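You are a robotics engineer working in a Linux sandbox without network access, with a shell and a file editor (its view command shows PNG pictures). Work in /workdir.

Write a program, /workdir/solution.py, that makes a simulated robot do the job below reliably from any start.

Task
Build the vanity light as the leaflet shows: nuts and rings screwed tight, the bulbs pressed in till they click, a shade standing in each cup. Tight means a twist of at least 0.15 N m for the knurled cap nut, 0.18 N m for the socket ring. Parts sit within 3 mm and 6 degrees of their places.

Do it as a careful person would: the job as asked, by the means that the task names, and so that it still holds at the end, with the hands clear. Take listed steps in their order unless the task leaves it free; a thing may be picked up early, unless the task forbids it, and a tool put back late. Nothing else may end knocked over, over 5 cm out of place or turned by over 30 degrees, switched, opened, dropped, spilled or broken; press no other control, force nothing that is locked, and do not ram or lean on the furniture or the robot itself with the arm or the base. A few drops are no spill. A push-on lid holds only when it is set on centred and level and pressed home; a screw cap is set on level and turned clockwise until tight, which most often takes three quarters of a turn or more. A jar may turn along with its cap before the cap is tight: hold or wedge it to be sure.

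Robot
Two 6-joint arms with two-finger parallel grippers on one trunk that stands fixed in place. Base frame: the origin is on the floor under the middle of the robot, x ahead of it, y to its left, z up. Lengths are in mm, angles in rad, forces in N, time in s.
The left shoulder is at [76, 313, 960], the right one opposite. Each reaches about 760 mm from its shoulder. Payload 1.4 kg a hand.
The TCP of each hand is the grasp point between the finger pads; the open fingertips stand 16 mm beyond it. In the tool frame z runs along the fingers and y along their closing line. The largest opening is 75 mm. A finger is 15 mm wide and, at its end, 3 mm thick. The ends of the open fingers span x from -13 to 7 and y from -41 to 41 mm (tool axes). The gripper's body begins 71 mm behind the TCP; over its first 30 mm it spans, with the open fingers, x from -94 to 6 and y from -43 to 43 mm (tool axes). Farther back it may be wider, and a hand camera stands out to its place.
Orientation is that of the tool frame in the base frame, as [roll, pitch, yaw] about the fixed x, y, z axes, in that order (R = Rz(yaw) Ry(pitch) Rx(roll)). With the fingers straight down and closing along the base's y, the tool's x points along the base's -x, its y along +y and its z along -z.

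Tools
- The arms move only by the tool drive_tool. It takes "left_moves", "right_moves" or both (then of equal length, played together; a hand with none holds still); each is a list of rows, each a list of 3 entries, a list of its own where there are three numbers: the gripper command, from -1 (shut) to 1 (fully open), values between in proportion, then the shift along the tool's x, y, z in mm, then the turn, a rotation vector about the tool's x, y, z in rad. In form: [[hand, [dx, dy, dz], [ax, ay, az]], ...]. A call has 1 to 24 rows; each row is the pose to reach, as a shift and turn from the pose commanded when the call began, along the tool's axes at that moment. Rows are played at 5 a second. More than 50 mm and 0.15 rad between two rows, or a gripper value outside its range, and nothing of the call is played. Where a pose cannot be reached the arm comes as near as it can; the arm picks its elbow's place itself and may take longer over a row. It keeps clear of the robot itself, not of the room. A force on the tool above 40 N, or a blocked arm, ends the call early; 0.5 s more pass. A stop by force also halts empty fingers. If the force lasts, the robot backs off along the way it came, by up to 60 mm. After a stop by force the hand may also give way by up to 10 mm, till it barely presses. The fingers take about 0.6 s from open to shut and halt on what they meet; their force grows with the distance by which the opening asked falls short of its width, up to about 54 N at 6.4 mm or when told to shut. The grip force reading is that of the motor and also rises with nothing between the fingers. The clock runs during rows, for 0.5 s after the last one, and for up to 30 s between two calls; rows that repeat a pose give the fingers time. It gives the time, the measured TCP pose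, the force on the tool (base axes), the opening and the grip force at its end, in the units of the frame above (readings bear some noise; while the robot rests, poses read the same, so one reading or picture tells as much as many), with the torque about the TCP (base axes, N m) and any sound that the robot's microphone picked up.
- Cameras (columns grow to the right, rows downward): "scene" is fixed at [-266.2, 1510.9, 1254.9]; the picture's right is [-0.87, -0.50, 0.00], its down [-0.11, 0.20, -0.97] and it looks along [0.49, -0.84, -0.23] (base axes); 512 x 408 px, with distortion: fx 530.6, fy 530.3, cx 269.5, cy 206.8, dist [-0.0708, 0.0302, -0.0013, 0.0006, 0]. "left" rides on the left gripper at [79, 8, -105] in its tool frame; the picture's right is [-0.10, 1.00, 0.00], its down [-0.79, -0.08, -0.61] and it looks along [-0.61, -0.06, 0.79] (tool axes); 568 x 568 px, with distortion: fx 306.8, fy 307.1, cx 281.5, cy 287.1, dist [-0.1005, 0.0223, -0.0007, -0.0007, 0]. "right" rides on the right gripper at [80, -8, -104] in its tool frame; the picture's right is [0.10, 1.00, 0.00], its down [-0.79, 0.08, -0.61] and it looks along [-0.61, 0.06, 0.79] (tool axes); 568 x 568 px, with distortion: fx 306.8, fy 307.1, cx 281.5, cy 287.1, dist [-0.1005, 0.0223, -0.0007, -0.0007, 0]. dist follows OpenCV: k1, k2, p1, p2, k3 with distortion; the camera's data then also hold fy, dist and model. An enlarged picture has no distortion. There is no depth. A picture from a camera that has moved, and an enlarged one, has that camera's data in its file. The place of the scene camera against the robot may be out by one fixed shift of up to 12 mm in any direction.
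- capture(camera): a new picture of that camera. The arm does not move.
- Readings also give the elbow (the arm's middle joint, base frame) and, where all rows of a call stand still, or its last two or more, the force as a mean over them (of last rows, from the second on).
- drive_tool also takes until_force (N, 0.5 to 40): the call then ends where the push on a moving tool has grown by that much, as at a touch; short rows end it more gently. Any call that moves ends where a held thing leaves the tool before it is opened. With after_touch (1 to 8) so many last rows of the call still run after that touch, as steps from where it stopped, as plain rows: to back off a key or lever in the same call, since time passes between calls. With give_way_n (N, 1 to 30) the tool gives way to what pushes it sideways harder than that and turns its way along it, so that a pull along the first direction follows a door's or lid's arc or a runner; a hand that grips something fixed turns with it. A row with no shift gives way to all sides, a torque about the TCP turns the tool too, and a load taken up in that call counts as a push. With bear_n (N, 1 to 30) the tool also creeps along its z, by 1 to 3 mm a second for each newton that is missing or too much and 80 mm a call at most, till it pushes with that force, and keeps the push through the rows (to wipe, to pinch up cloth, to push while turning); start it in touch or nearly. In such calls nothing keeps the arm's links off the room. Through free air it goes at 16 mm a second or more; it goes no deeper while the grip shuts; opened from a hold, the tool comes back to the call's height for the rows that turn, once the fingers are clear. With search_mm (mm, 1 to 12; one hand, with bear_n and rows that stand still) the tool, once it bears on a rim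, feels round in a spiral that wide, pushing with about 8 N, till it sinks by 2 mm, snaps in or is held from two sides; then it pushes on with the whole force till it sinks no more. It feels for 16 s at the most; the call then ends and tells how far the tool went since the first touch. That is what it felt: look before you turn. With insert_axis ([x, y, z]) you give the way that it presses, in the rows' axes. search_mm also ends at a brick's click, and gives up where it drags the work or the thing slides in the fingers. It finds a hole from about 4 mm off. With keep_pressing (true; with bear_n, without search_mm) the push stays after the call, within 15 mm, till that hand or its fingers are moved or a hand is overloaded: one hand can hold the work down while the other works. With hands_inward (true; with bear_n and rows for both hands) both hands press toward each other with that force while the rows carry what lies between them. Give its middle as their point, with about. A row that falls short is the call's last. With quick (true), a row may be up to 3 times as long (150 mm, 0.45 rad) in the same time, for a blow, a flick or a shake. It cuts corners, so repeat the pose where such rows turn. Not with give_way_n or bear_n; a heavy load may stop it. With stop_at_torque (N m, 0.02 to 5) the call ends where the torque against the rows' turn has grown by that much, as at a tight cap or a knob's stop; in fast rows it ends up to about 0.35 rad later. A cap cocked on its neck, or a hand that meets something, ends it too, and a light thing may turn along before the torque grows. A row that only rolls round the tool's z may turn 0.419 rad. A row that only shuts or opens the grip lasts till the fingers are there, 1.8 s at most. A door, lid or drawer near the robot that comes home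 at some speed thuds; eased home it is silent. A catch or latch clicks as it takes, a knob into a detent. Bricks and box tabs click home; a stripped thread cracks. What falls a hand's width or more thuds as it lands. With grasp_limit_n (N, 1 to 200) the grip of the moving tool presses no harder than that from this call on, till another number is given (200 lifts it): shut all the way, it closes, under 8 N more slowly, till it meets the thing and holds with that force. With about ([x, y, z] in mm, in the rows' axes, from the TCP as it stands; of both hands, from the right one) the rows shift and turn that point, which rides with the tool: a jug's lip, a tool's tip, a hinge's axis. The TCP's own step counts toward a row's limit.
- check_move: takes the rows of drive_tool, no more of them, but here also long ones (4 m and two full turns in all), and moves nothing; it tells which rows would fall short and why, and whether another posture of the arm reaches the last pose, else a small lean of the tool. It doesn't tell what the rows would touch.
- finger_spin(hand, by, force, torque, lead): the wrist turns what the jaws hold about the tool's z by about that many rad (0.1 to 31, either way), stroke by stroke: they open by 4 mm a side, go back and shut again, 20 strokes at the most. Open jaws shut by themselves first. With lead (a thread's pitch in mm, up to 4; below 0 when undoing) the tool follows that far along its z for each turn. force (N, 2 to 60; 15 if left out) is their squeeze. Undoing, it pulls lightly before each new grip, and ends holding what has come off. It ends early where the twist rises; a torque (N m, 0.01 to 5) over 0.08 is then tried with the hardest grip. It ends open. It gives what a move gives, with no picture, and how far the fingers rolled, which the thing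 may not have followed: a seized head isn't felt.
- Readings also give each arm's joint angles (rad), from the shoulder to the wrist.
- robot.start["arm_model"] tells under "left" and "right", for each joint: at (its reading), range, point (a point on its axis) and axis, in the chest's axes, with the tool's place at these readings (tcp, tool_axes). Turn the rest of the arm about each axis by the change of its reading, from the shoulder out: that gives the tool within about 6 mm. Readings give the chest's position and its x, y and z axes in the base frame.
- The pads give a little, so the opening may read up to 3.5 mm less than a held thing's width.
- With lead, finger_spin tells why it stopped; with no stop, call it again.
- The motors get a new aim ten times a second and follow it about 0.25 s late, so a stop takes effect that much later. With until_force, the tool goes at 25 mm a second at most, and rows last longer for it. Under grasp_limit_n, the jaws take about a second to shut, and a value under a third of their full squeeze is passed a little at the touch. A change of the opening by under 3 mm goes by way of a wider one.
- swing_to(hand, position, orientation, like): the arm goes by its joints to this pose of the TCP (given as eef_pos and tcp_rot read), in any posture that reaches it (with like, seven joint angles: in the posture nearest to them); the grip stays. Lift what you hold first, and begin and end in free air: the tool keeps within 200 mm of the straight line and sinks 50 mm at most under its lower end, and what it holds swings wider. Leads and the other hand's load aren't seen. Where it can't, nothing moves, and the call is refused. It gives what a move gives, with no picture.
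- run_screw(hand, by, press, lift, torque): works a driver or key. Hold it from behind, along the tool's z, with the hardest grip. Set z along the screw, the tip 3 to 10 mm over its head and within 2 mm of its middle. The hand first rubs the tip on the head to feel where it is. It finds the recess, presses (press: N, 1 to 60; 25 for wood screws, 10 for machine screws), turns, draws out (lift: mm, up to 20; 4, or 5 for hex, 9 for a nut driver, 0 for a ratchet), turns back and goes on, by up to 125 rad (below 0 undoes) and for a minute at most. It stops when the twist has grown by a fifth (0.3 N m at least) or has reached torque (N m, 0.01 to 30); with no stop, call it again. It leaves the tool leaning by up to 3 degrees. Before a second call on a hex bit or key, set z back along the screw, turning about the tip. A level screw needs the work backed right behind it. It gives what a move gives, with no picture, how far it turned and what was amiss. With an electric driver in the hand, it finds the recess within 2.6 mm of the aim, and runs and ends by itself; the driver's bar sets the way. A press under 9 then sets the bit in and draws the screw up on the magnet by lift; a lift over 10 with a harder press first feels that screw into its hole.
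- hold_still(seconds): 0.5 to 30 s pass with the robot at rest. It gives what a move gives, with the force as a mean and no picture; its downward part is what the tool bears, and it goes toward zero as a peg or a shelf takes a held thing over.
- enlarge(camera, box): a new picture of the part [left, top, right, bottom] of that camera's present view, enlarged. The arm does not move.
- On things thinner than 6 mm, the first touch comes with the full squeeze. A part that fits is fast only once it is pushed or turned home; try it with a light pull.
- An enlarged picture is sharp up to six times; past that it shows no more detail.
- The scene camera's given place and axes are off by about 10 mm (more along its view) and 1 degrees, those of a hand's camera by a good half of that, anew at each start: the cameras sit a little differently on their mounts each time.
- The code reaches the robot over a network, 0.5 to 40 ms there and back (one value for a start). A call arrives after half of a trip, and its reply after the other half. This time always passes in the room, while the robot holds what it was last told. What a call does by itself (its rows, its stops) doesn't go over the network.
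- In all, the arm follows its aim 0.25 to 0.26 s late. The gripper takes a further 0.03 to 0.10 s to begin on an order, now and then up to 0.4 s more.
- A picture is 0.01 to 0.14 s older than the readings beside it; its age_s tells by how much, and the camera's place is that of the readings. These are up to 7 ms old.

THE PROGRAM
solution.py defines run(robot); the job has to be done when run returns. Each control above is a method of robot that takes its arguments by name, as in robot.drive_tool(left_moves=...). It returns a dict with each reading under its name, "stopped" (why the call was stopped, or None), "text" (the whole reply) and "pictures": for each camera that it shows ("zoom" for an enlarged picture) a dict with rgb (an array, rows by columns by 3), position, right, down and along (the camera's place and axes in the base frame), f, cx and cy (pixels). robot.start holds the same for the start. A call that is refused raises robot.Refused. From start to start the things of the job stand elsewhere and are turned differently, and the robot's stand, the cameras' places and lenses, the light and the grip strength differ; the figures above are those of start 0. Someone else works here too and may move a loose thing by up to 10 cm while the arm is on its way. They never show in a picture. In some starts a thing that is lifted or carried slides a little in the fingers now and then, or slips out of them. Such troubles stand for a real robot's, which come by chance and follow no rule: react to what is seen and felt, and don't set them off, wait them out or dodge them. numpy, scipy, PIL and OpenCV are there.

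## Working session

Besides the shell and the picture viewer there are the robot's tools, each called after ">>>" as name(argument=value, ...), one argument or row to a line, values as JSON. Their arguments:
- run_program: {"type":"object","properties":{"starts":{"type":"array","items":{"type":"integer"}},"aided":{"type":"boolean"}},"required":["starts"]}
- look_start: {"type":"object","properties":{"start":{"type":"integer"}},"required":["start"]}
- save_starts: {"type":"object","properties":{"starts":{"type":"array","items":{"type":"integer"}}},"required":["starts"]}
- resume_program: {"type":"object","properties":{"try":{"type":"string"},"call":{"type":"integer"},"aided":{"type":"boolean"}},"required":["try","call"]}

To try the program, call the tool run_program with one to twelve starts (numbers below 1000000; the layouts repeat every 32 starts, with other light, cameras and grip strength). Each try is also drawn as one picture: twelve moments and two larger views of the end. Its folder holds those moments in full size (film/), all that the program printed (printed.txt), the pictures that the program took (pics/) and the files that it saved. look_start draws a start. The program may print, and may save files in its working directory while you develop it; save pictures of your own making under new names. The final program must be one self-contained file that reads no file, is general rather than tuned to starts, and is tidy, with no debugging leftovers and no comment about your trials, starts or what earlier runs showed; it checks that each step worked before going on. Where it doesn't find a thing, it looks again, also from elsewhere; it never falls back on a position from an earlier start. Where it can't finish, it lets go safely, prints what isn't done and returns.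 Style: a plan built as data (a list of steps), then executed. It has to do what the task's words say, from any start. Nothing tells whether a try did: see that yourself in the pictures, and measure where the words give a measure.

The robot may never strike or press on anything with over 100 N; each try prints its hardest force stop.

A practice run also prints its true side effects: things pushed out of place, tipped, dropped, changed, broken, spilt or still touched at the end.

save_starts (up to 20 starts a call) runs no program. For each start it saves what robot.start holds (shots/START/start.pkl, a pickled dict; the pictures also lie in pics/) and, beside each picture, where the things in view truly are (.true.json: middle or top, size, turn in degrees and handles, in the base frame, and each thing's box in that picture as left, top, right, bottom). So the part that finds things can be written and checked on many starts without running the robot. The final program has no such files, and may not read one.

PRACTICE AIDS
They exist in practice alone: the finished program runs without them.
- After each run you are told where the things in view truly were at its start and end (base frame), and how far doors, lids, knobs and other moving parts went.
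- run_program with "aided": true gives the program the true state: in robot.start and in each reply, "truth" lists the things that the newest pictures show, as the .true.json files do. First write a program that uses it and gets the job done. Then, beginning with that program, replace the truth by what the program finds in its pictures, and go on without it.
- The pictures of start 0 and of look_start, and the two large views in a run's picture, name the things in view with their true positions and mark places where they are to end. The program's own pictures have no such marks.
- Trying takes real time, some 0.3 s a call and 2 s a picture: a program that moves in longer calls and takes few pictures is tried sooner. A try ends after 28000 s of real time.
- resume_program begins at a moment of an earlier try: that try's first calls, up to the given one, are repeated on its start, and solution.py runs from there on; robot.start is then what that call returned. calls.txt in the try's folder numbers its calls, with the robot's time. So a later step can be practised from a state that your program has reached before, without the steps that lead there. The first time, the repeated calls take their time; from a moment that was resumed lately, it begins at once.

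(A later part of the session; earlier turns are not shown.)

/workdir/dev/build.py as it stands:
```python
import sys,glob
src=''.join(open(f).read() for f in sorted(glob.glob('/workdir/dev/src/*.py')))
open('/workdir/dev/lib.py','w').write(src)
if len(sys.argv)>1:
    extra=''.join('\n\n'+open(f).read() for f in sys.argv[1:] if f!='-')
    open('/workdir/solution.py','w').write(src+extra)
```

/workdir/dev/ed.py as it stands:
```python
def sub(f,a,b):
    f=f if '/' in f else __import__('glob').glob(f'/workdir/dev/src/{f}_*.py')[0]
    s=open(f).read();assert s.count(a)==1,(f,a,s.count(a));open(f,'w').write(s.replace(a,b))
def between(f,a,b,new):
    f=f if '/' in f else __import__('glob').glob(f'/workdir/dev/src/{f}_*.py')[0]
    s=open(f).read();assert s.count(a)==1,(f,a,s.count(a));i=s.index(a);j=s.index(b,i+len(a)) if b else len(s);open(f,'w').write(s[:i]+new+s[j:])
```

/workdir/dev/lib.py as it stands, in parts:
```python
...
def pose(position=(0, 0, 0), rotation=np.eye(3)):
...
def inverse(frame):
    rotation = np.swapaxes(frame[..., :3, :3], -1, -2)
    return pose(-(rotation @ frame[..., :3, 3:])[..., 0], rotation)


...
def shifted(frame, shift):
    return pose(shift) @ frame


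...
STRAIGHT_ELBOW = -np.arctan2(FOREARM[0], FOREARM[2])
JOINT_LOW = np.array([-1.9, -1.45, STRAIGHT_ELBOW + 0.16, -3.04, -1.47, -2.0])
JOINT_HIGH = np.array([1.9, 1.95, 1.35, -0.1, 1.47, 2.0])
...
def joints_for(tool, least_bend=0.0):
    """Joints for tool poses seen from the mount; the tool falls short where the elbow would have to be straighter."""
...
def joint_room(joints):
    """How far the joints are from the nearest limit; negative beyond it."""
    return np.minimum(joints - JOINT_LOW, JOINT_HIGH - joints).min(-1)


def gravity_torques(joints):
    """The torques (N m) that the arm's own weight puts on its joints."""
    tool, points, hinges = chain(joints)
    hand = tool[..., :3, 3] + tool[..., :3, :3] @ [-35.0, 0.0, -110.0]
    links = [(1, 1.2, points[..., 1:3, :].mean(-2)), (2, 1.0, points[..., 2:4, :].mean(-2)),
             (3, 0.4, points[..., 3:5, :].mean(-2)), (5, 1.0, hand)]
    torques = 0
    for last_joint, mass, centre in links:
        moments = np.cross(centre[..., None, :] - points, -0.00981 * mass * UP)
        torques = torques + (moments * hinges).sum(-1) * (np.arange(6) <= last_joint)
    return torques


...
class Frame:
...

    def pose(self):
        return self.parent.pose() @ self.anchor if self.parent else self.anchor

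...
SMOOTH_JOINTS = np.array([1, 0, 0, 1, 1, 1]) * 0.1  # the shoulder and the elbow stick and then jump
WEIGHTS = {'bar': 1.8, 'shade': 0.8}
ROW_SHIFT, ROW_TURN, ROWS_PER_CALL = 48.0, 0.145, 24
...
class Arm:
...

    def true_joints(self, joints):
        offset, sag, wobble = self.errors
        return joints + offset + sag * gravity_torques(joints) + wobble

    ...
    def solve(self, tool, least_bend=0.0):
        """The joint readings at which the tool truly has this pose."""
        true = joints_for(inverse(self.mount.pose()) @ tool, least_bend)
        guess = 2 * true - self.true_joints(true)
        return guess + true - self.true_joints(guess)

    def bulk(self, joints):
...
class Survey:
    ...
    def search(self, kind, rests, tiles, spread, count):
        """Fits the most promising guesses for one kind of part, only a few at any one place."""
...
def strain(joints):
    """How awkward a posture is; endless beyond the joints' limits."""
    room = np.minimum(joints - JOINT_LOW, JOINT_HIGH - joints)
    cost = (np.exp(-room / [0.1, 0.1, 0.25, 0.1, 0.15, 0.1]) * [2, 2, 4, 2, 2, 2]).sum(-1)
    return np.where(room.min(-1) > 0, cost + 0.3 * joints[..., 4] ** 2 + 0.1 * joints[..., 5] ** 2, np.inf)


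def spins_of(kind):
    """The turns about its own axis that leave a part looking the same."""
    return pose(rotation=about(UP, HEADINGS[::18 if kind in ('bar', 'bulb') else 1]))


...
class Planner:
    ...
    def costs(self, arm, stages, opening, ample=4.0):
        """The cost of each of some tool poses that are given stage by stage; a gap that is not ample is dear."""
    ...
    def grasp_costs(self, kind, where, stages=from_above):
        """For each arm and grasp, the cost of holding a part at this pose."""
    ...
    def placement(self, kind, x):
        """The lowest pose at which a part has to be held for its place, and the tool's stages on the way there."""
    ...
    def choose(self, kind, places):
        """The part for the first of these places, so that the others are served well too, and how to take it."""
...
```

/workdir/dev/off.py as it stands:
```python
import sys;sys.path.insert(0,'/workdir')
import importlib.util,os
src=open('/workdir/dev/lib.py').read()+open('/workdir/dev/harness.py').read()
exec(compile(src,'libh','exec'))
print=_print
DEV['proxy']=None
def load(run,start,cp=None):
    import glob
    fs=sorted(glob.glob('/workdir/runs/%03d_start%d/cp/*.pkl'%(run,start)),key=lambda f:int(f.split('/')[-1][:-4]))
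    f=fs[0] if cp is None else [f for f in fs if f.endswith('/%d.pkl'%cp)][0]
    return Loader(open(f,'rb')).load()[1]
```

```bash
cd /workdir/dev; cat src/b_shapes.py | sed -n 100,255p; cat p9.py; ls ../runs/034_start46 ../runs/034_start46/film
```

```text
                    self.line(corners[i], corners[i + step], count)
        return self.solid(Hull(corners))

    def edges(self, eye):
        """Points and tangents of the edges and outlines, as seen from the eye."""
        centres, radius = self.walls[:, :3], self.walls[:, 3:]
        sight = eye - centres
        half_angle = np.arccos(np.minimum(radius[:, 0] / length(sight[:, :2]), 1))
        points, tangents = [self.points], [self.tangents]
        for side in (1, -1):
            angle = np.arctan2(sight[:, 1], sight[:, 0]) + side * half_angle
            points.append(centres + radius * np.c_[np.cos(angle), np.sin(angle), 0 * angle])
            tangents.append(0 * centres + UP)
        for centre, radii in self.domes:
            sight = (eye - centre) / radii
            first = unit(np.cross(sight, UP))
            spokes = CIRCLE @ [first, unit(np.cross(sight, first))]
            rim = sight / (sight @ sight) + spokes * np.sqrt(max(1 - 1 / (sight @ sight), 0))
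            points.append((centre + rim * radii)[rim[:, 2] > 0])
            tangents.append(unit(np.cross(sight, spokes) * radii)[rim[:, 2] > 0])
        return np.vstack(points), np.vstack(tangents)

    def skin(self):
        """Points all over the shape's outside."""
        return np.vstack([self.points] + [self.edges(1e4 * way)[0][len(self.points):] for way in (AHEAD, LEFT)])

    def bounds(self):
        """Middle and radius of a ball around the shape."""
        skin = self.skin()
        middle = (skin.min(0) + skin.max(0)) / 2
        return middle, length(np.vstack([skin] + [solid.corners for solid in self.solids]) - middle).max()

    def distance(self, points):
        return np.min([solid.distance(points) for solid in self.solids], 0)

    def hides(self, points, eye):
        return np.any([solid.hides(points, eye) for solid in self.solids], 0)


SOCKETS, STUDS = (-110.0, 0.0, 110.0), (-55.0, 55.0)
PAN_TOP, STUD_TOP, SOCKET_TOP = 29.1, 49.5, 91.4
BAR_THICKNESS, SLEEVE_HEIGHT, CUP_FLOOR, TONGUE = 8.8, 19.7, 3.8, 12.3


def base_shape():
    base = Shape().box(182, 34, 0, 11.4, (36, 10, 2)).box(159.7, 24.45, 11.4, PAN_TOP, (36, 8, 3))
    for x in SOCKETS:
        base.solid(Tube(10.45, PAN_TOP, SOCKET_TOP, at=(x, 0)))
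        base.wall(10.4, PAN_TOP, 57, x, 8).wall(10.45, 81, SOCKET_TOP, x, 6)
        base.circle(10.45, SOCKET_TOP, x).circle(10.45, 81, x, 20)
        for side in (-1, 1):
            base.line((x - 6.2, side * 2.7, SOCKET_TOP), (x + 6.2, side * 2.7, SOCKET_TOP), 4)
            base.line((x + side * 6.2, -2.7, SOCKET_TOP), (x + side * 6.2, 2.7, SOCKET_TOP), 2)
    for x in STUDS:
        base.solid(Tube(2.85, PAN_TOP, STUD_TOP, at=(x, 0))).wall(2.85, PAN_TOP, STUD_TOP, x, 8)
    return base


def bar_shape():
    bar = Shape().box(165, 28, 0, BAR_THICKNESS, (36, 10, 2))
    for x in SOCKETS:
        bar.circle(11.2, BAR_THICKNESS, x)
    for x in STUDS:
        bar.circle(3.8, BAR_THICKNESS, x, 10)
    return bar


def bulb_shape():
    bulb = Shape().box(6.35, 2.3, 0.15, TONGUE, (6, 3, 7)).solid(Tube(7.8, TONGUE, 45.9))
    bulb.circle(7.93, TONGUE, count=20).circle(7.7, 21, count=20).wall(7.93, TONGUE, 21, count=4)
    return bulb.wall(7.64, 21, 45.9).dome(7.64, 45.9, 7.4)


def table_shape():
    """The table top; its origin is the middle of the near edge."""
    table = Shape().solid(Hull(corners_of((0, -340, -45), (900, 340, 0))))
    return table.line((0, -330, 0), (0, 330, 0), 120).line((0, 340, 0), (500, 340, 0), 30).line(
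        (0, -340, 0), (500, -340, 0), 30)


def leaflet_shape(side):
    """One half of the leaflet on its stand; its origin is the lower corner."""
    profile = [(0, 0), (150, 280), (450, 280), (450, 0)]
    half = Shape().solid(Hull([(x, y, z) for x, z in profile for y in (0, -side * 240)]))
    return half.line((0, 0, 0), (107, 0, 200), 40).line((0, 0, 1), (0, -side * 80, 1), 24)


def fingers_shape():
    """The outline of the open fingers as their own camera sees it, in tool axes."""
    fingers = Shape()
    corners = np.array([(-36.2, 0, -26), (-16, 0, 4.6), (-5.5, 0, 16), (7, 0, 16), (7, 2.3, 16), (7, 7.1, -10.6), (7, 13.3, -26)])
    for side in (-1, 1):
        outline = (corners + 37.5 * LEFT) * [1, side, 1]
        for start, end, count in zip(outline, outline[1:], (14, 6, 4, 1, 16, 8)):
            fingers.line(start, end, count)
    return fingers.solid(Tube(1, -80, -79))


SHAPES = {
    'fingers': fingers_shape(),
    'base': base_shape(),
    'table': table_shape(),
    'left leaflet': leaflet_shape(1),
    'right leaflet': leaflet_shape(-1),
    'rack': Shape().box(78, 14.9, 0, 12.8, (24, 8, 3)),
    'bar': bar_shape(),
    'nut': Shape().circle(9.9, 0).circle(11.15, 1.5).wall(11.3, 1.5, 14.1).solid(Tube(11.3, 1.5, 14.1)).dome(10.7, 14.1, 5.2),
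    'sleeve': Shape().tube(14.9, 11.26, SLEEVE_HEIGHT),
    'cup': Shape().tube(28.45, 26.3, 15.85).circle(11.3, CUP_FLOOR).solid(Tube(28, 0, CUP_FLOOR, 11.3)),
    'ring': Shape().tube(16.15, 10.83, 25.6),
    'bulb': bulb_shape(),
    'shade': Shape().tube(24.54, 20.8, 84.6),
}
FOOT_RADIUS = {'nut': 11.4, 'sleeve': 14.9, 'cup': 28.5, 'ring': 16.2, 'bulb': 7.9, 'shade': 24.6}
TWO_WAY = ('sleeve', 'ring', 'shade')  # these look the same upside down
BOUNDS = {kind: shape.bounds() for kind, shape in SHAPES.items()}

# A finger in tool axes, level by level: z, x of its back edge, thickness.
FINGER = np.array([(16, -5, 3), (11, -10, 3.6), (5, -15, 4.8), (-2, -22, 6.6), (-10, -29, 9), (-19, -37, 12),
                   (-29, -45, 16), (-40, -59, 21), (-52, -88, 25), (-64, -95, 25)], float)
FINGER_FRONT = 7.0
PINCH = np.array([-1.0, 0.0, 8.0])  # where the axis of a held part crosses the pads
FULL_OPENING = 75.0


def hand_balls():
    """Balls that fill a hand: x, y, z, radius, and the side of the finger they move with."""
    balls = []
    for z, back, thickness in FINGER:
        along = np.linspace(back, FINGER_FRONT, int((FINGER_FRONT - back) / 14) + 3)
        for side in (-1, 1):
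            balls += [(x, side * thickness, z, 0, side) for x in along]
            balls += [(x, 0, z, 0, side) for x in (back, FINGER_FRONT)]
    balls += [(x, y, -83, 15, 0) for x in np.linspace(-82, -6, 5) for y in np.linspace(-31, 31, 4)]
    balls += [(-44, 0, z, 35, 0) for z in (-110, -140, -170)]
    balls += [(x, 0, -112, 7, 0) for x in (0, 15, 30, 45, 60)]
    return np.array(balls + [(81, 0, -108, 20, 0)], float)


HAND_BALLS = hand_balls()
SPARE_ROOM = np.clip(-HAND_BALLS[:, 2] / 25, 0, 3)  # the hand is known best at its fingertips


def hand_shape(opening):
    """The solids of a hand that can block a camera's view."""
    hand = Shape().solid(Hull(corners_of((-97, -46, -100), (9, 46, -62)))).solid(Tube(36, -240, -90, at=(-44, 0)))
    for side in (-1, 1):
        hand.solid(Hull([(x, side * (opening / 2 + y), z + 1.5) for z, back, thickness in FINGER[[0, 7, 9]]
                         for x in (back - 2, FINGER_FRONT + 2) for y in (0.5, thickness + 2)]))
    return hand


# Balls along the forearm and wrist: their shares of the six joints' points, and the radius.
LINK_BALLS = np.array([(0, 0, 1 - share, share, 0, 0, 42) for share in np.linspace(0, 1, 6)]
                      + [(0, 0, 0, 0.5, 0.5, 0, 45), (0, 0, 0, 0, 1, 0, 45)])
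BULKY_HAND = np.array([(-44, 0, -135, 55), (-75, 0, -65, 80), (-20, 0, -60, 75), (-5, 0, -5, 60), (75, 0, -105, 40)])
exec(open('/workdir/dev/off.py').read())
import re,glob
for run,start in ((32,12),(32,7),(29,0),(29,14),(32,1)):
  log=open('/workdir/runs/%03d_start%d/log.txt'%(run,start)).read();out=[]
  for m in re.finditer(r'(\d+) +[\d.]+ STEP \d+ put on the (\w+) at ([+-]\d+)',log):
    w=load(run,start,int(m.group(1)));s=w.scene;kind,x=m.group(2),float(m.group(3))
    for a in s.arms: a.mishaps=np.zeros((0,6))
    try: part,(cost,arm,grasp)=w.planner.choose(kind,[x])
    except Trouble: out.append(kind+' none');continue
    where,stages=w.planner.placement(kind,x)
    sp=spins_of(kind);st=stages(where@sp@grasp);c=w.planner.costs(arm,st,opening_for(kind));J=arm.solve(np.array(st))[:,c.argmin()]
    out.append('%s%+d %s c%.0f t%.1f b%.2f'%(kind[:3],x,arm.side[0],cost,np.arccos(-st[0][c.argmin()][2,2]),(J[:,2]-STRAIGHT_ELBOW).min()))
  print(run,start,'%d'%s.base.pose()[0,3],' | '.join(out))
../runs/034_start46:
calls.txt
cp
film
film.png
log.txt
ov
pics
printed.txt
solution.py

../runs/034_start46/film:
00_0s.png
01_28s.png
02_51s.png
03_102s.png
04_131s.png
05_169s.png
06_241s.png
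07_317s.png
08_410s.png
09_576s.png
10_744s.png
11_912s.png
```

View /workdir/start0/pics/000_scene.png

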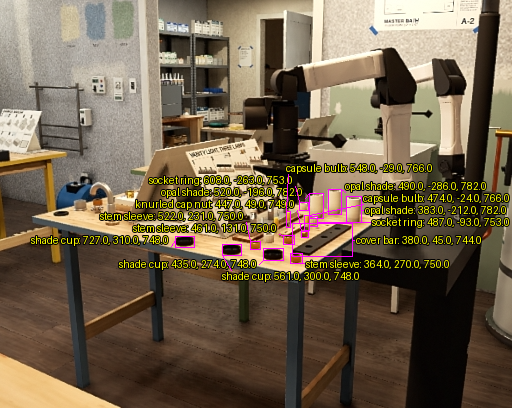

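```bash
cd /workdir/dev; cp -r src src_v7; cat ed.py; grep -n "JOINT_LOW\|STRAIGHT_ELBOW\|joint_room\|strain(" src/*.py | cut -c1-170; W=150 ./lg 34 46 60 100 | head -60
```

```text
def sub(f,a,b):
    f=f if '/' in f else __import__('glob').glob(f'/workdir/dev/src/{f}_*.py')[0]
    s=open(f).read();assert s.count(a)==1,(f,a,s.count(a));open(f,'w').write(s.replace(a,b))
def between(f,a,b,new):
    f=f if '/' in f else __import__('glob').glob(f'/workdir/dev/src/{f}_*.py')[0]
    s=open(f).read();assert s.count(a)==1,(f,a,s.count(a));i=s.index(a);j=s.index(b,i+len(a)) if b else len(s);open(f,'w').write(s[:i]+new+s[j:])
src/a_geometry.py:113:STRAIGHT_ELBOW = -np.arctan2(FOREARM[0], FOREARM[2])
src/a_geometry.py:114:JOINT_LOW = np.array([-1.9, -1.45, STRAIGHT_ELBOW + 0.16, -3.04, -1.47, -2.0])
src/a_geometry.py:155:    elbow = bend + STRAIGHT_ELBOW
src/a_geometry.py:159:def joint_room(joints):
src/a_geometry.py:161:    return np.minimum(joints - JOINT_LOW, JOINT_HIGH - joints).min(-1)
src/e_arm.py:153:        rows[:, 2] = np.maximum(rows[:, 2], STRAIGHT_ELBOW + 0.05)
src/h_planning.py:81:def strain(joints):
src/h_planning.py:83:    room = np.minimum(joints - JOINT_LOW, JOINT_HIGH - joints)
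src/h_planning.py:106:        costs = (strain(joints) + np.minimum(1.2 * mishaps ** 2, 6)).max(0)
src/h_planning.py:251:        costs = swing ** 2 + 2 * dip ** 2 + 4 * stretch ** 2 + 0.05 * strain(joints)
src/h_planning.py:265:        postures = arm.solve(shifted(tool, np.outer([0, back], inward)), min(joints[2] - STRAIGHT_ELBOW, 0.4))
src/h_planning.py:266:        return list(np.clip(postures, np.minimum(JOINT_LOW, joints), np.maximum(JOINT_HIGH, joints)))
 60 106.8 mv l 4 at [378 44 801] asked [1 -86 -37 123 -0 -1] err [1 4 -13 9 1 -3] [2 -0.9 1.2] lag [4 -31 -6 6 -1 -8] F [-0.4 0.6 -2.9] w 72.40
 60 106.8 >> choice right 9.34 34.38 [25.34 -2.3 6.87] 
 60 106.8 pick right bar(375,42,739) 
 61 111.1 mv l 17 at [299 451 1026] asked [1265 -629 -46 654 56 306] err [4 -10 -11 8 3 -1] [-1.1 1.3 5.4] lag [0 -17 -8 7 8 12] F [-0.3 -1.0 -1.9] w 
 62 115.5 mv r 18 at [357 18 887] asked [1330 201 449 -1175 84 303] err [2 9 -3 2 2 1] [-0.7 0.7 -3 ] lag [3 12 16 -17 9 10] F [-0.1 0.2 1.9] w 72.10
 62 115.5 check_around right 
 63 115.5 see r wide bas0.74 cup0.56 cup0.54 cup0.51 sle0.64 sle0.74 nut0.76 bul0.53 bar0.68
 64 117.6 mv r 4 at [355 14 781] asked [2 256 147 -412 -4 -4] err [2 11 -4 8 -3 -1] [-1.6 -1.2 -4.6] lag [2 10 17 -23 -8 -10] F [0.3 0.9 2.1] w 72.10
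 65 117.6 see r wide bar0.73
 66 119.6 mv r 5 at [375 23 754] asked [-29 133 -57 -102 20 21] err [4 -1 -9 11 -2 1] [-0 2.2 1.2] lag [-9 22 -10 -26 13 10] F [-3.4 -1.3 2.7] w 72.10
 67 119.6 see r wide bar0.70
 69 124.5 mv r 3 at [375 17 745] asked [0 16 0 0 0 0] err [-1 5 0 1 -0 0] [-0.5 -1.1 -2.2] lag [1 16 -3 -1 0 -0] F [-2.6 -2.1 2.5] w 72.10
 69 124.5 >> grasp [-0.36 1.12 2.11 0.44 -0.38 -0.12] 
 70 126.1 grip r (0 50) 53.40 51.00
 71 127.8 mv r 4 at [362 16 783] asked [29 -144 44 96 -18 -23] err [-4 1 2 -0 1 -4] [0.3 -1.7 -1 ] lag [8 -38 4 -12 -11 -5] F [2.9 2.5 -4.6] w 53.40
 72 127.8 see r wide bas0.80 bar0.68
 73 131.1 TEXT drive_tool stopped in row 13 (right hand): the held thing left the tool; the commanded pose is now the measured one stopped in row 13 (
 75 132.5 TROUBLE in follow the right hand lost its hold
 75 132.5 PRINT put on the bar at +0 mm: the right hand lost its hold
 75 132.5 withdraw right
 76 133.9 mv r 3 at [609 -27 885] asked [-0 -6 -69 75 0 0] err [1 6 3 -3 0 -1] [-0.6 0.3 -4.5] lag [-1 -33 -22 18 -0 1] F [-0.2 0.8 -3.1] w 0.00
 77 138.3 mv r 18 at [300 -450 1022] asked [-933 -951 776 627 -292 -634] err [0 -3 -5 3 -3 -1] [-0.1 -0.4 2.2] lag [-5 -24 18 12 -8 -10] F [4.0 -1.3 2
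 77 138.3 withdraw left
 77 138.3 take_stock 
 78 142.2 mv l 15 at [436 33 1015] asked [-1187 449 -472 -284 153 663] err [-4 5 -4 -1 1 2] [0.1 -2.1 -0.9] lag [-1 16 -15 -14 10 9] F [-4.8 3.1 -2.2]
 79 142.2 see l wide bas0.78
 80 144.8 mv l 8 at [535 121 952] asked [351 205 -55 -74 -500 -894] err [4 -1 3 -3 4 2] [0.9 2.1 -0 ] lag [1 22 -22 -12 -15 -13] F [-7.3 1.2 -1.7] w 7
 81 144.8 see l wide bas0.83
 82 148.6 mv l 13 at [498 6 927] asked [-377 109 -91 -15 796 1455] err [-0 0 -10 0 -8 3] [0.9 -2.5 2.6] lag [-4 21 -9 -15 19 8] F [-6.9 5.9 -2.2] w 72
 83 148.6 see l wide bas0.74
 84 151.6 mv l 10 at [524 30 923] asked [161 -128 278 -354 -533 -933] err [-2 -2 11 -5 7 5] [-1.3 0.6 -2.3] lag [7 -25 2 -10 -18 -16] F [5.6 -3.7 0.7]
 85 151.6 see l wide bas0.75
 86 155.1 mv l 12 at [420 -19 941] asked [-259 148 -419 717 464 1272] err [0 -3 1 -5 -5 -7] [0.1 -0.9 1.3] lag [-5 24 -20 20 16 18] F [-4.2 4.7 -2.1] 
 87 155.1 see l wide bas0.73
 88 157.7 mv l 8 at [463 188 956] asked [486 -240 352 -110 -237 -762] err [0 5 -14 7 5 3] [1.6 0.4 1.3] lag [4 -32 27 -22 -16 -14] F [6.4 -1.6 1.6] w 
 89 157.7 see l wide bas0.80
 90 159.7 mv l 5 at [579 216 945] asked [91 63 19 -485 49 -117] err [-4 4 -3 7 1 -2] [-1 -1.4 -1.4] lag [8 17 16 -22 10 -9] F [-1.7 -0.7 1.4] w 72.40
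 91 159.7 see l wide bas0.75
 92 163.1 mv l 12 at [523 309 957] asked [267 48 -185 561 -512 -1348] err [-2 2 -11 8 5 4] [0.3 -0.2 1.7] lag [7 19 -8 7 -16 -15] F [-7.0 -2.1 -2.9] w
 93 163.1 see l wide bas0.81
 94 165.3 mv l 6 at [574 200 939] asked [-250 214 -281 -117 210 699] err [-3 8 -26 14 -2 -2] [1 -1.9 2.8] lag [-2 13 7 -29 13 13] F [-8.9 1.0 -2.7] w 
 95 165.3 see l wide bas0.80
 96 168.9 mv l 13 at [299 449 1023] asked [719 -873 921 131 101 -41] err [-3 -6 -6 10 3 -3] [-1.1 -0.9 3 ] lag [7 -21 19 5 8 -8] F [4.0 0.8 2.0] w 72.
 97 172.4 mv r 13 at [445 -92 1009] asked [1005 349 -340 -329 -73 -496] err [-2 1 4 -4 1 4] [0.6 -0.6 -1.3] lag [6 20 -23 -11 -12 -15] F [-5.3 -3.3 -2
 98 172.4 see r wide bas0.71
 99 175.0 mv r 8 at [537 -173 949] asked [-316 302 -219 52 471 880] err [-0 2 -12 11 -9 -3] [0.4 -1.5 1.6] lag [-4 19 -7 4 20 14] F [-6.4 -1.1 -1.8] w
 100 175.0 see r wide bas0.72
```

View /workdir/runs/034_start46/film.png

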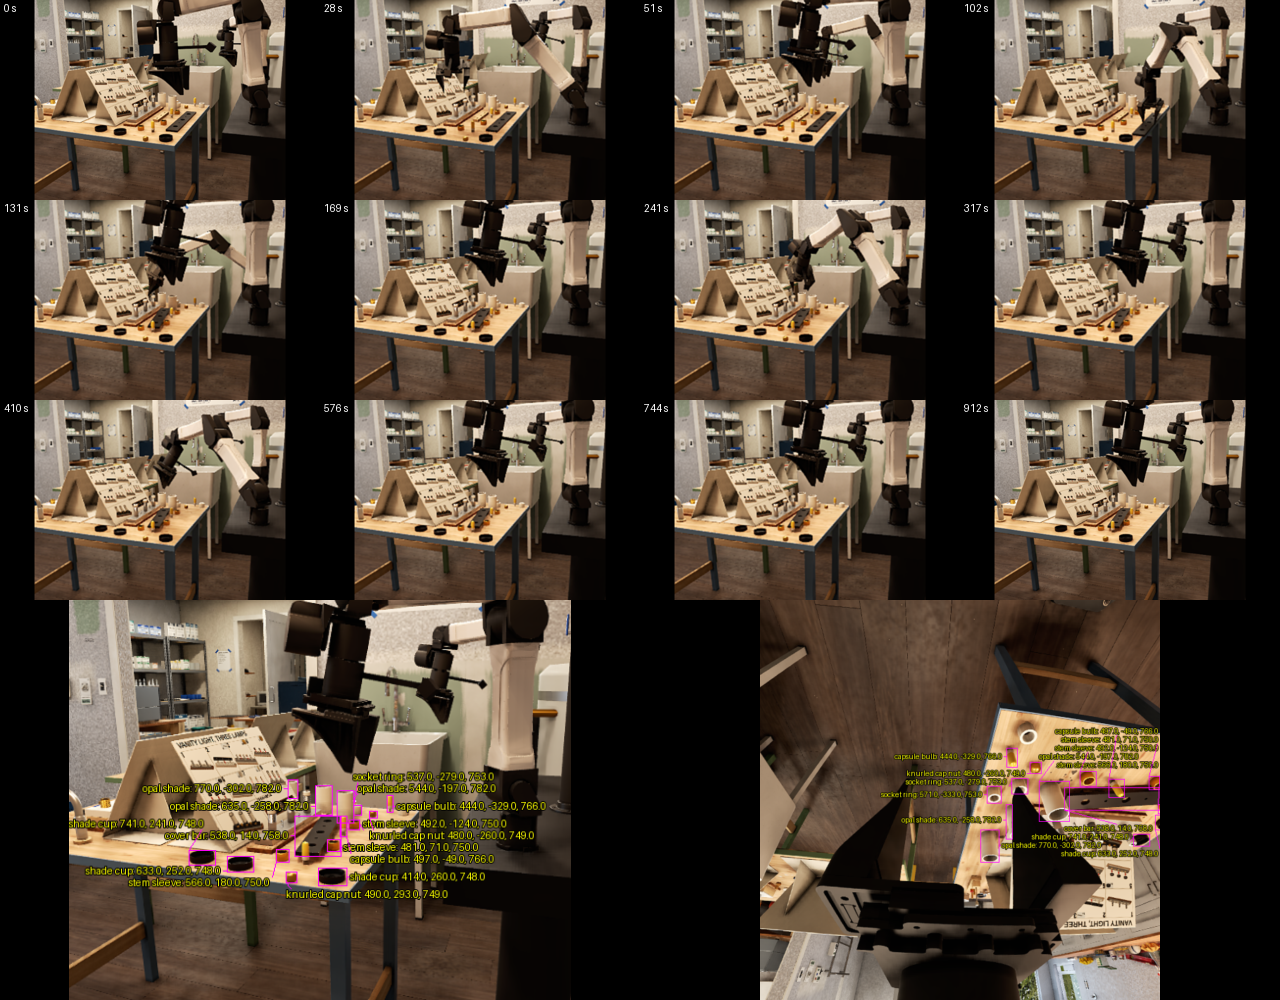

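```bash
cd /workdir/runs; for d in 02[6-9]_start* 03[0-2]_start* 034_start*; do [ -f $d/log.txt ] || continue; echo "$d: $(grep -a PRINT $d/log.txt | sed -E 's/^ *([0-9]+) +[0-9.]+ PRINT /\1 /; s/put on the //; s/ at [+-][0-9]+ mm//; s/the (left|right) hand //; s/the [a-z]+ (is|does|did|cannot)/\1/' | cut -c1-38 | head -9 | tr '\n' ';')"; done; cat /workdir/dev/src/c_vision.py | sed -n 1,95p
```

```text
027_start0: 102 bar: is stuck on its way down;161 bar: lost its hold;214 bar: the left arm has no clear way;301 bar: is stuck on its way down;311 END False 591.50 cpu 71;
027_start14: 99 bar: is stuck on its way down;186 bar: is stuck on its way down;272 bar: is stuck on its way down;273 bar: lost its hold;276 END False 531.40 cpu 57;
027_start15: 626 bulb: does not sit in its place;815 END True 1966.70 cpu 166;
027_start3: 84 make room: is not where it should b;129 make room: is not where it should ;174 make room: is not where it should ;219 make room: is not where it should ;223 END False 492.20 cpu 177;
027_start6: 421 cup: lost its hold;666 ring: lost its hold;790 ring: is not where it should be;907 ring: no ring is in sight;1023 ring: no ring is in sight;1026 END False 2329.30 cpu 254;
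027_start8: 70 nut: is not where it should be;338 sleeve: lost its hold;423 sleeve: is stuck on its way down;513 sleeve: is stuck on its way down;604 sleeve: is stuck on its way down;619 END False 1445.90 cpu 135;
028_start32: 
029_start0: 629 screw tight the ring: does not sit;878 shade: lost its hold;970 END True 2219.40 cpu 113;
029_start10: 53 bar: lost its hold;98 bar: is not where it should be;606 screw tight the ring: does not sit;662 screw tight the ring: does not sit;718 screw tight the ring: does not sit;774 screw tight the ring: does not sit;778 END False 1728.00 cpu 115;
029_start13: 449 cup: lost its hold;938 shade: lost its hold;1005 END True 2420.30 cpu 106;
029_start14: 446 sleeve: is stuck on its way down;556 cup: is not where it should be;604 cup: is not where it should be;652 cup: is not where it should be;700 cup: is not where it should be;704 END False 1467.10 cpu 94;
029_start3: 71 bar: lost its hold;474 sleeve: is not where it should be;861 bulb: did not go on;1031 shade: lost its hold;1112 shade: lost its hold;1180 END True 2597.00 cpu 239;
029_start6: 462 screw tight the ring: does not sit;518 screw tight the ring: lost its hol;955 END True 2095.50 cpu 315;
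029_start8: 779 END True 1953.20 cpu 297;
029_start9: 329 screw tight the nut: does not sit ;333 screw tight the nut: the right arm;337 screw tight the nut: the right arm;341 screw tight the nut: the right arm;346 stand clear: the right arm was sto;350 stand clear: the right arm was sto;354 stand clear: the right arm was sto;355 END False 859.40 cpu 40;
030_start1: 135 END True 260.50 cpu 63;
030_start2: 132 END True 245.90 cpu 52;
030_start4: 134 END True 251.60 cpu 53;
030_start7: 132 END True 231.50 cpu 51;
031_start2: 
032_start1: 275 sleeve: is not where it should be;328 sleeve: lost its hold;816 shade: does not sit in its place;925 shade: lost its hold;1044 END True 2200.50 cpu 371;
032_start11: 85 nut: lost its hold;166 nut: is not where it should be;294 nut: cannot be brought to its plac;333 nut: cannot be brought to its plac;371 nut: cannot be brought to its plac;409 nut: cannot be brought to its plac;410 END False 914.20 cpu 211;
032_start12: 62 bar: is not where it should be;148 nut: the left arm was stopped: sto;679 screw tight the ring: the ring tur;1015 shade: does not sit in its place;1144 END True 2754.80 cpu 452;
032_start14: 72 bar: lost its hold;120 bar: the fingers missed the bar;170 bar: the fingers missed the bar;220 bar: the fingers missed the bar;223 END False 409.40 cpu 68;
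032_start2: 70 nut: is not where it should be;577 screw tight the ring: does not sit;633 screw tight the ring: does not sit;926 END True 2033.80 cpu 115;
032_start4: 200 nut: is not where it should be;453 cup: lost its hold;898 END True 1931.00 cpu 221;
032_start5: 392 cup: lost its hold;894 shade: does not sit in its place;957 END True 2171.20 cpu 350;
032_start7: 63 bar: the right arm was stopped: sto;921 screw tight the ring: does not sit;974 screw tight the ring: lost its hol;1032 screw tight the ring: does not si;1090 screw tight the ring: does not si;1092 END False 2002.00 cpu 249;
034_start15: 82 bar: is not where it should be;277 DROP sleeve(389,121,834) 2 11;280 sleeve: dropped for a test;526 DROP ring(468,133,852) 9 12;529 ring: dropped for a test;659 DROP ring(456,-225,848) 6 14;662 ring: dropped for a test;854 DROP bulb(409,-1,842) 6 12;857 bulb: dropped for a test;
034_start33: 52 bar: lost its hold;207 sleeve: lost its hold;317 DROP cup(538,294,852) 6 15;320 cup: dropped for a test;395 DROP cup(436,188,850) 6 8;398 cup: dropped for a test;556 cup: no cup is in sight;690 cup: no cup is in sight;852 cup: no cup is in sight;
034_start39: 147 bar: is not where it should be;150 bar: the right arm was stopped: st;277 bar: no bar is in sight;394 bar: is not where it should be;395 END False 930.20 cpu 431;
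034_start41: 134 sleeve: is not where it should be;353 DROP ring(508,-60,825) 4 9;356 ring: dropped for a test;648 DROP bulb(532,105,844) 4 7;651 bulb: dropped for a test;735 DROP bulb(552,-70,843) 7 10;738 bulb: dropped for a test;786 bulb: cannot be brought to its pla;913 bulb: no bulb is in sight;
034_start42: 101 DROP nut(536,-136,807) 9 9;104 nut: dropped for a test;345 DROP cup(484,-205,850) 9 11;348 cup: dropped for a test;504 DROP ring(494,55,852) 10 12;507 ring: dropped for a test;627 DROP ring(496,-377,805) 1 8;630 ring: dropped for a test;679 ring: the left arm was stopped: ou;
034_start43: 71 nut: is not where it should be;121 DROP nut(442,-104,787) 1 5;124 nut: dropped for a test;332 DROP cup(461,13,852) 7 9;335 cup: dropped for a test;512 cup: no cup is in sight;656 cup: no cup is in sight;816 cup: no cup is in sight;943 cup: the right arm was stopped: ou;
034_start44: 133 DROP nut(536,-86,821) 10 11;136 nut: dropped for a test;184 nut: cannot be brought to its plac;231 nut: cannot be brought to its plac;278 nut: cannot be brought to its plac;279 END False 585.40 cpu 179;
034_start46: 75 bar: lost its hold;190 bar: is not where it should be;305 bar: no bar is in sight;417 bar: no bar is in sight;418 END False 911.50 cpu 323;


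# --------------------------------------------------------------------------
# Pictures: fitting a known shape to the edges in one view
# --------------------------------------------------------------------------

Outline = namedtuple('Outline', 'points pixels normals motion')
Sighting = namedtuple('Sighting', 'pose information gradient quality count')


class View:
    """A picture of an arm's camera."""

    def __init__(self, picture, arm):
        self.arm = arm
        self.rgb = np.asarray(picture['rgb'], np.uint8)
        self.size = np.array(self.rgb.shape[1::-1])
        self.focal = np.array([picture['f'], picture.get('fy', picture['f'])])
        self.centre = np.array([picture['cx'], picture['cy']])
        self.distortion = np.array(picture.get('dist', np.zeros(5)), float)
        self.fields = {}

    def project(self, points):
        """Pixels of points given in the camera's axes."""
        depth = np.maximum(points[..., 2], 1)
        x, y = points[..., 0] / depth, points[..., 1] / depth
        k1, k2, p1, p2, _ = self.distortion
        square = np.minimum(x * x + y * y, 3)
        gain = 1 + square * (k1 + k2 * square)
        bent = [x * gain + 2 * p1 * x * y + p2 * (square + 2 * x * x),
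                y * gain + 2 * p2 * x * y + p1 * (square + 2 * y * y)]
        return np.stack(bent, -1) * self.focal + self.centre

    def contains(self, points, margin=5):
        pixels = self.project(points)
        return (points[..., 2] > 25) & ((pixels > margin) & (pixels < self.size - 1 - margin)).all(-1)

    def indices(self, pixels):
        column, row = np.moveaxis(np.clip(pixels + 0.5, 0, self.size - 1).astype(int), -1, 0)
        return row, column

    def yellow(self, points):
        """How much more green than blue the picture has at these points."""
        colours = np.log(self.rgb[self.indices(self.project(points))] + 10.0)
        return colours[..., 1] - colours[..., 2]

    def field(self, blur):
        """Edge direction at each pixel as a double angle; clear edges have length 127."""
        level = max(0, round(2 * np.log2(blur)))
        if level not in self.fields:
            blur = 2 ** (level / 2)
            image = cv2.GaussianBlur(self.rgb.astype(np.float32), (0, 0), blur) * np.float32(blur / 8)
            across, down = cv2.Sobel(image, -1, 1, 0), cv2.Sobel(image, -1, 0, 1)
            xx, xy, yy = (np.einsum('ijk,ijk->ij', a, b) for a, b in ((across, across), (across, down), (down, down)))
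            self.fields[level] = (np.dstack([xx - yy, 2 * xy]) * (127 / (xx + yy + 50))[..., None]).astype(np.int8)
        return self.fields[level]

    def agreement(self, pixels, normals, blur):
        """From -1 to 1: how well the picture's edges run across these normals."""
        found = self.field(blur)[self.indices(pixels)]
        x, y = normals[..., 0], normals[..., 1]
        return (found[..., 0] * (x * x - y * y) + found[..., 1] * (2 * x * y)) / 127

    def nearest_edges(self, outline, reach):
        """Offset along each normal to the likeliest edge, and that edge's contrast."""
        steps = np.arange(-reach - 2.5, reach + 2.51, 0.5)
        normals = outline.normals[:, None]
        probes = outline.pixels[:, None] + steps[:, None] * normals
        profile = np.mean([cv2.remap(self.rgb, np.float32(probes + side * normals[..., ::-1] * [-1, 1]), None,
                                     cv2.INTER_LINEAR, borderMode=cv2.BORDER_REPLICATE)
                           for side in (-1.5, -0.5, 0.5, 1.5)], 0)
        profile = cv2.GaussianBlur(profile, (7, 1), 1.4)[:, 3:-3]
        slope = length(profile[:, 2:] - profile[:, :-2])
        middle, steps = slope[:, 1:-1], steps[5:-5]
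        peaks = (middle >= slope[:, :-2]) & (middle > slope[:, 2:])
        merit = peaks * middle / (middle + 15) * np.exp(-0.5 * (steps / (0.6 * reach)) ** 2)
        rows, best = np.arange(len(merit)), merit.argmax(1)
        before, peak, after = (slope[rows, best + i] for i in range(3))
        offsets = steps[best] + 0.25 * (before - after) / np.minimum(before - 2 * peak + after, -1e-6)
        found = merit[rows, best] > 0
        return np.where(found, offsets, 0), peak * found

    def outline(self, shape, seen, blockers):
        """The visible edges of a shape whose pose in the camera's axes is `seen`.

        `motion` tells how far each edge moves along its normal for a twist of the shape.
        """
        eye = inverse(seen)[:3, 3]
        points, tangents = shape.edges(eye)
        shown = self.contains(carry(seen, points))
        points, tangents = points[shown], tangents[shown]
        shown = ~shape.hides(points, eye)
        for other, from_camera in blockers:
            shown &= ~other.hides(carry(from_camera @ seen, points), from_camera[:3, 3])
        points, tangents = points[shown], tangents[shown]
```

```bash
cd /workdir/dev; cat > _e.py <<'E'
from ed import *
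between('a','def joint_room(joints):','def gravity_torques','')
sub('e',"WEIGHTS = {","FOLDING = np.array([0, -0.5, 1, -0.5, 0, 0])  # draws the hand straight in\nWEIGHTS = {")
between('e','    def true_joints(self, joints):','    def pose(self','''    def stretch(self):
        """The motors make up for the wrist's offset by reaching out this share of a link, less so near full reach."""
        return 0.9 * self.errors[0, 3]

    def least_bend(self):
        return max(0.16, 2 * abs(self.stretch()) ** 0.5)

    def limits(self):
        return JOINT_LOW + np.eye(6)[2] * self.least_bend(), JOINT_HIGH

    def true_joints(self, joints):
        offset, sag, wobble = self.errors
        bend = np.maximum(joints[..., 2:3] - STRAIGHT_ELBOW, 0.9 * self.least_bend())
        return joints + offset + sag * gravity_torques(joints) + wobble + FOLDING * 2 * self.stretch() ** 2 / bend ** 3

''')
sub('e','''        true = joints_for(inverse(self.mount.pose()) @ tool, least_bend)
        guess = 2 * true - self.true_joints(true)
        return guess + true - self.true_joints(guess)
''','''        joints = true = joints_for(inverse(self.mount.pose()) @ tool, least_bend)
        for _ in range(3):
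            joints = joints + true - self.true_joints(joints)
        return joints
''')
sub('e',"STRAIGHT_ELBOW + 0.05)","STRAIGHT_ELBOW + self.least_bend() - 0.11)")
sub('a',"STRAIGHT_ELBOW + 0.16, -3.04","STRAIGHT_ELBOW, -3.04")
sub('h','''def strain(joints):
    """How awkward a posture is; endless beyond the joints' limits."""
    room = np.minimum(joints - JOINT_LOW, JOINT_HIGH - joints)
''','''def strain(arm, joints):
    """How awkward a posture is; endless beyond the joints' limits."""
    low, high = arm.limits()
    room = np.minimum(joints - low, high - joints)
''')
sub('h',"(strain(joints) + np","(strain(arm, joints) + np")
sub('h',"0.05 * strain(joints)","0.05 * strain(arm, joints)")
sub('h','''        postures = arm.solve(shifted(tool, np.outer([0, back], inward)), min(joints[2] - STRAIGHT_ELBOW, 0.4))
        return list(np.clip(postures, np.minimum(JOINT_LOW, joints), np.maximum(JOINT_HIGH, joints)))
''','''        least_bend, (low, high) = min(joints[2] - STRAIGHT_ELBOW, arm.least_bend() + 0.24), arm.limits()
        postures = arm.solve(shifted(tool, np.outer([0, back], inward)), least_bend)
        return list(np.clip(postures, np.minimum(low, joints), np.maximum(high, joints)))
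''')
E
python3 _e.py; python3 build.py; cat > p13.py <<'E'
exec(open('/workdir/dev/off.py').read())
import re,glob,copy
for run,start in ((32,12),(32,7),(29,14)):
  log=open('/workdir/runs/%03d_start%d/log.txt'%(run,start)).read()
  cp=int(re.search(r'(\d+) +[\d.]+ STEP 1 ',log).group(1))
  for j4 in (-0.1,-0.06,-0.03,0,0.03,0.06,0.1):
    w=load(run,start,cp);s=w.scene;out=[]
    b=s.base.pose()[:3,3];tb=np.array([np.round((b[0]-40)/50)*50+40,np.round((b[1]-20)/50)*50+20,740])
    for a in s.arms:
        a.mishaps=np.zeros((0,6));a.errors[0]=[0,0,0,j4,0,0];a.mount.anchor=shifted(a.given_mount,b-tb+[235*j4,0,0])
    for kind,x in (('bar',0),('nut',55),('sleeve',0),('cup',0),('ring',0),('bulb',0),('shade',0)):
        c=w.planner.grasp_costs(kind,*w.planner.placement(kind,x));out.append('%s %.1f'%(kind[:3],c.min()))
    try:
        part,(cost,arm,grasp)=w.planner.choose('bar',[0])
        where,stages=w.planner.placement('bar',0);st=stages(where@spins_of('bar')@grasp);c=w.planner.costs(arm,st,72)
        out.append('CHOICE %.1f direct %.1f lean %.2f along %d'%(cost,c.min(),np.arcsin(grasp[2,1]),grasp[0,3]))
    except Trouble: out.append('NONE')
    print(start,tb[0],j4,' | '.join(out))
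E
time python3 p13.py
```

```text
12 540.0 -0.1 bar 0.7 | nut 0.1 | sle 0.1 | cup 0.1 | rin 0.1 | bul 0.1 | sha 0.1 | CHOICE 13.9 direct inf lean 0.00 along 4
12 540.0 -0.06 bar 0.4 | nut 0.1 | sle 0.1 | cup 0.1 | rin 0.1 | bul 0.1 | sha 0.1 | CHOICE 12.5 direct inf lean 0.00 along 2
12 540.0 -0.03 bar 0.3 | nut 0.1 | sle 0.1 | cup 0.1 | rin 0.1 | bul 0.1 | sha 0.1 | CHOICE 6.4 direct 3.1 lean 0.00 along 25
12 540.0 0 bar 0.2 | nut 0.1 | sle 0.0 | cup 0.0 | rin 0.0 | bul 0.0 | sha 0.0 | CHOICE 3.5 direct 1.1 lean 0.00 along 25
12 540.0 0.03 bar 0.2 | nut 0.1 | sle 0.1 | cup 0.1 | rin 0.1 | bul 0.1 | sha 0.1 | CHOICE 4.1 direct 1.5 lean 0.00 along 25
12 540.0 0.06 bar 0.3 | nut 0.1 | sle 0.1 | cup 0.1 | rin 0.1 | bul 0.1 | sha 0.1 | CHOICE 4.7 direct 1.9 lean 0.00 along 25
12 540.0 0.1 bar 0.4 | nut 0.1 | sle 0.1 | cup 0.1 | rin 0.1 | bul 0.1 | sha 0.1 | CHOICE 5.5 direct 2.3 lean 0.00 along 25
7 590.0 -0.1 bar 1.5 | nut 0.4 | sle 0.3 | cup 0.1 | rin 0.1 | bul 0.1 | sha 0.1 | CHOICE 17.5 direct inf lean 0.00 along 2
7 590.0 -0.06 bar 0.9 | nut 0.2 | sle 0.1 | cup 0.1 | rin 0.1 | bul 0.1 | sha 0.1 | CHOICE 14.6 direct inf lean 0.00 along 2
7 590.0 -0.03 bar 0.6 | nut 0.1 | sle 0.1 | cup 0.1 | rin 0.1 | bul 0.1 | sha 0.1 | CHOICE 13.0 direct inf lean 0.00 along 1
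7 590.0 0 bar 0.4 | nut 0.0 | sle 0.0 | cup 0.0 | rin 0.0 | bul 0.0 | sha 0.1 | CHOICE 11.8 direct inf lean 0.00 along 1
7 590.0 0.03 bar 0.6 | nut 0.1 | sle 0.1 | cup 0.1 | rin 0.1 | bul 0.1 | sha 0.1 | CHOICE 12.3 direct inf lean 0.00 along 1
7 590.0 0.06 bar 0.6 | nut 0.1 | sle 0.1 | cup 0.1 | rin 0.1 | bul 0.1 | sha 0.1 | CHOICE 12.8 direct inf lean 0.00 along 1
7 590.0 0.1 bar 0.7 | nut 0.1 | sle 0.1 | cup 0.1 | rin 0.1 | bul 0.1 | sha 0.1 | CHOICE 13.5 direct inf lean 0.00 along 1
14 640.0 -0.1 bar inf | nut 1.6 | sle 1.1 | cup 0.4 | rin 0.4 | bul 0.4 | sha 0.6 | CHOICE 56.0 direct inf lean 0.00 along 5
14 640.0 -0.06 bar inf | nut 0.8 | sle 0.5 | cup 0.2 | rin 0.2 | bul 0.2 | sha 0.3 | CHOICE 55.7 direct inf lean 0.00 along 4
14 640.0 -0.03 bar 2.7 | nut 0.5 | sle 0.2 | cup 0.1 | rin 0.1 | bul 0.1 | sha 0.1 | CHOICE 19.0 direct inf lean 0.00 along -2
14 640.0 0 bar 1.2 | nut 0.2 | sle 0.1 | cup 0.0 | rin 0.0 | bul 0.0 | sha 0.1 | CHOICE 15.4 direct inf lean 0.00 along -2
14 640.0 0.03 bar 1.5 | nut 0.3 | sle 0.2 | cup 0.1 | rin 0.1 | bul 0.1 | sha 0.1 | CHOICE 16.1 direct inf lean 0.00 along -2
14 640.0 0.06 bar 1.8 | nut 0.5 | sle 0.2 | cup 0.1 | rin 0.1 | bul 0.1 | sha 0.1 | CHOICE 16.9 direct inf lean 0.00 along -2
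14 640.0 0.1 bar 2.2 | nut 0.6 | sle 0.3 | cup 0.1 | rin 0.1 | bul 0.1 | sha 0.2 | CHOICE 17.9 direct inf lean 0.00 along -4
real	0m31.954s
user	0m31.433s
sys	0m0.940s
```

```bash
cd /workdir/runs; for d in 029_start* 032_start* 034_start*; do echo "$d $(awk '/STEP 1 /{f=1} /STEP 2 /{f=0} f' $d/log.txt | grep -a 'choice\|set_down\|PRINT' | sed -E 's/^ *([0-9]+) +[0-9.]+ +(>> )?/\1 /' | tr -s ' ' | cut -c1-50 | head -4 | tr '\n' ';')"; done; W=170 ../dev/lg 34 15 70 83 | grep -v ' mv '
```

```text
029_start0 40 choice left 13.25 -0.00 [-1. 0. 18.5] ;52 set_down left ;62 choice left 6.20 22.92 [-4.04 -2.65 7.11] ;
029_start10 40 choice right 3.04 34.38 [25.34 -0. 19.66] ;53 PRINT put on the bar at +0 mm: the right hand l;94 choice right 2.90 34.38 [25.34 -0. 19.66] ;98 PRINT put on the bar at +0 mm: the bar is not w;
029_start13 40 choice right 12.02 -0.00 [ 1. -0. 18.5] ;50 set_down right ;59 choice right 5.08 22.92 [ 4.04 -1.79 11.75] ;
029_start14 40 choice left 16.69 11.46 [-2.57 0. 19.57] ;52 set_down left ;59 choice right 9.46 34.38 [25.34 -2.3 6.87] ;
029_start3 59 choice right 12.67 -0.00 [ 1. -0. 18.5] ;71 PRINT put on the bar at +0 mm: the right hand l;112 choice right 12.71 -0.00 [ 1. -0. 18.5] ;123 set_down right ;
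029_start6 40 choice left 4.36 34.38 [-25.34 0. 19.66] ;
029_start8 40 choice right 2.80 34.38 [25.34 -0. 19.66] ;
029_start9 40 choice right 11.83 -0.00 [ 1. -0. 18.5] ;50 set_down right ;57 choice right 4.89 34.38 [25.34 -0.78 15.68] ;
032_start1 40 choice left 1.45 22.92 [-4.04 0. 19.96] ;
032_start11 40 choice right 1.57 11.46 [ 2.57 -0. 19.57] ;
032_start12 58 choice right 3.81 34.38 [25.34 -0. 19.66] ;62 PRINT put on the bar at +0 mm: the bar is not w;101 choice right 4.15 34.38 [25.34 -0. 19.66] ;
032_start14 40 choice left 16.64 11.46 [-2.57 0. 19.57] ;52 set_down left ;59 choice right 9.44 34.38 [25.34 -2.3 6.87] ;72 PRINT put on the bar at +0 mm: the right hand l;
032_start2 40 choice right 3.16 34.38 [25.34 -0. 19.66] ;
032_start4 78 choice right 3.20 34.38 [25.34 -0. 19.66] ;
032_start5 40 choice right 4.22 34.38 [45.34 -0. 19.66] ;
032_start7 40 choice right 7.33 34.38 [45.34 -0. 19.66] ;63 PRINT put on the bar at +0 mm: the right arm wa;64 set_down right;110 choice right 4.36 34.38 [25.34 -0.78 15.68] ;
034_start15 77 choice left 3.08 34.38 [-25.34 0. 19.66] ;82 PRINT put on the bar at +0 mm: the bar is not w;130 choice left 3.58 34.38 [-25.34 0. 19.66] ;
034_start33 40 choice left 1.37 22.92 [-4.04 0. 19.96] ;52 PRINT put on the bar at +0 mm: the left hand lo;91 choice left 1.76 11.46 [-2.57 0. 19.57] ;
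034_start39 122 choice right 7.67 34.38 [45.34 -0. 19.66] ;147 PRINT put on the bar at +0 mm: the bar is not ;150 PRINT put on the bar at +0 mm: the right arm w;277 PRINT put on the bar at +0 mm: no bar is in si;
034_start41 40 choice right 11.81 -0.00 [ 1. -0. 18.5] ;50 set_down right ;57 choice right 4.86 34.38 [25.34 -0.78 15.68] ;
034_start42 40 choice right 3.12 34.38 [25.34 -0. 19.66] ;
034_start43 40 choice right 1.64 11.46 [ 2.57 -0. 19.57] ;
034_start44 68 choice right 3.79 34.38 [25.34 -0. 19.66] ;
034_start46 40 choice left 16.51 11.46 [-2.57 0. 19.57] ;52 set_down left ;60 choice right 9.34 34.38 [25.34 -2.3 6.87] ;75 PRINT put on the bar at +0 mm: the right hand l;
 70 166.5 see r zoom bas0.66 bul0.68
 70 166.5 SPIN held before 0 after 0
 70 166.5 set_down right 
 72 201.9 see r wide bas0.94 bar0.77 cup0.81 sle0.87 rin0.82 bul0.74
 73 201.9 see r zoom bul0.67
 75 205.2 let_go right 40.0
 77 208.1 CHECKPOINT end cpu 126
 77 208.1 STEP 1 put on the bar at +0 mm
 77 208.1 CHECKPOINT step 1 cpu 126
 77 208.1 >> seat [7.5 -217.14 -29.89] TRUE [-217 -8] foot 0 tilt 0 yaw -88 BEL [-217.2 -6 ] 0.2
 77 208.1 fetch bar 0.0
 77 208.1 >> choice left 3.08 34.38 [-25.34 0 19.66] 
 77 208.1 pick left bar(312,9,740) 
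 79 217.3 check_around left 
 80 217.3 see l wide bas0.72 bar0.86 sha0.74 sha0.65 sha0.69 rin0.78 rin0.63 rin0.60 bul0.63 nut-0.10 bul0.53
 82 219.4 see l wide bar0.00
 82 219.4 see l wide bar0.06
 82 219.4 TROUBLE in pick the bar is not where it should be
 82 219.4 PRINT put on the bar at +0 mm: the bar is not where it should be
 82 219.4 withdraw left
```

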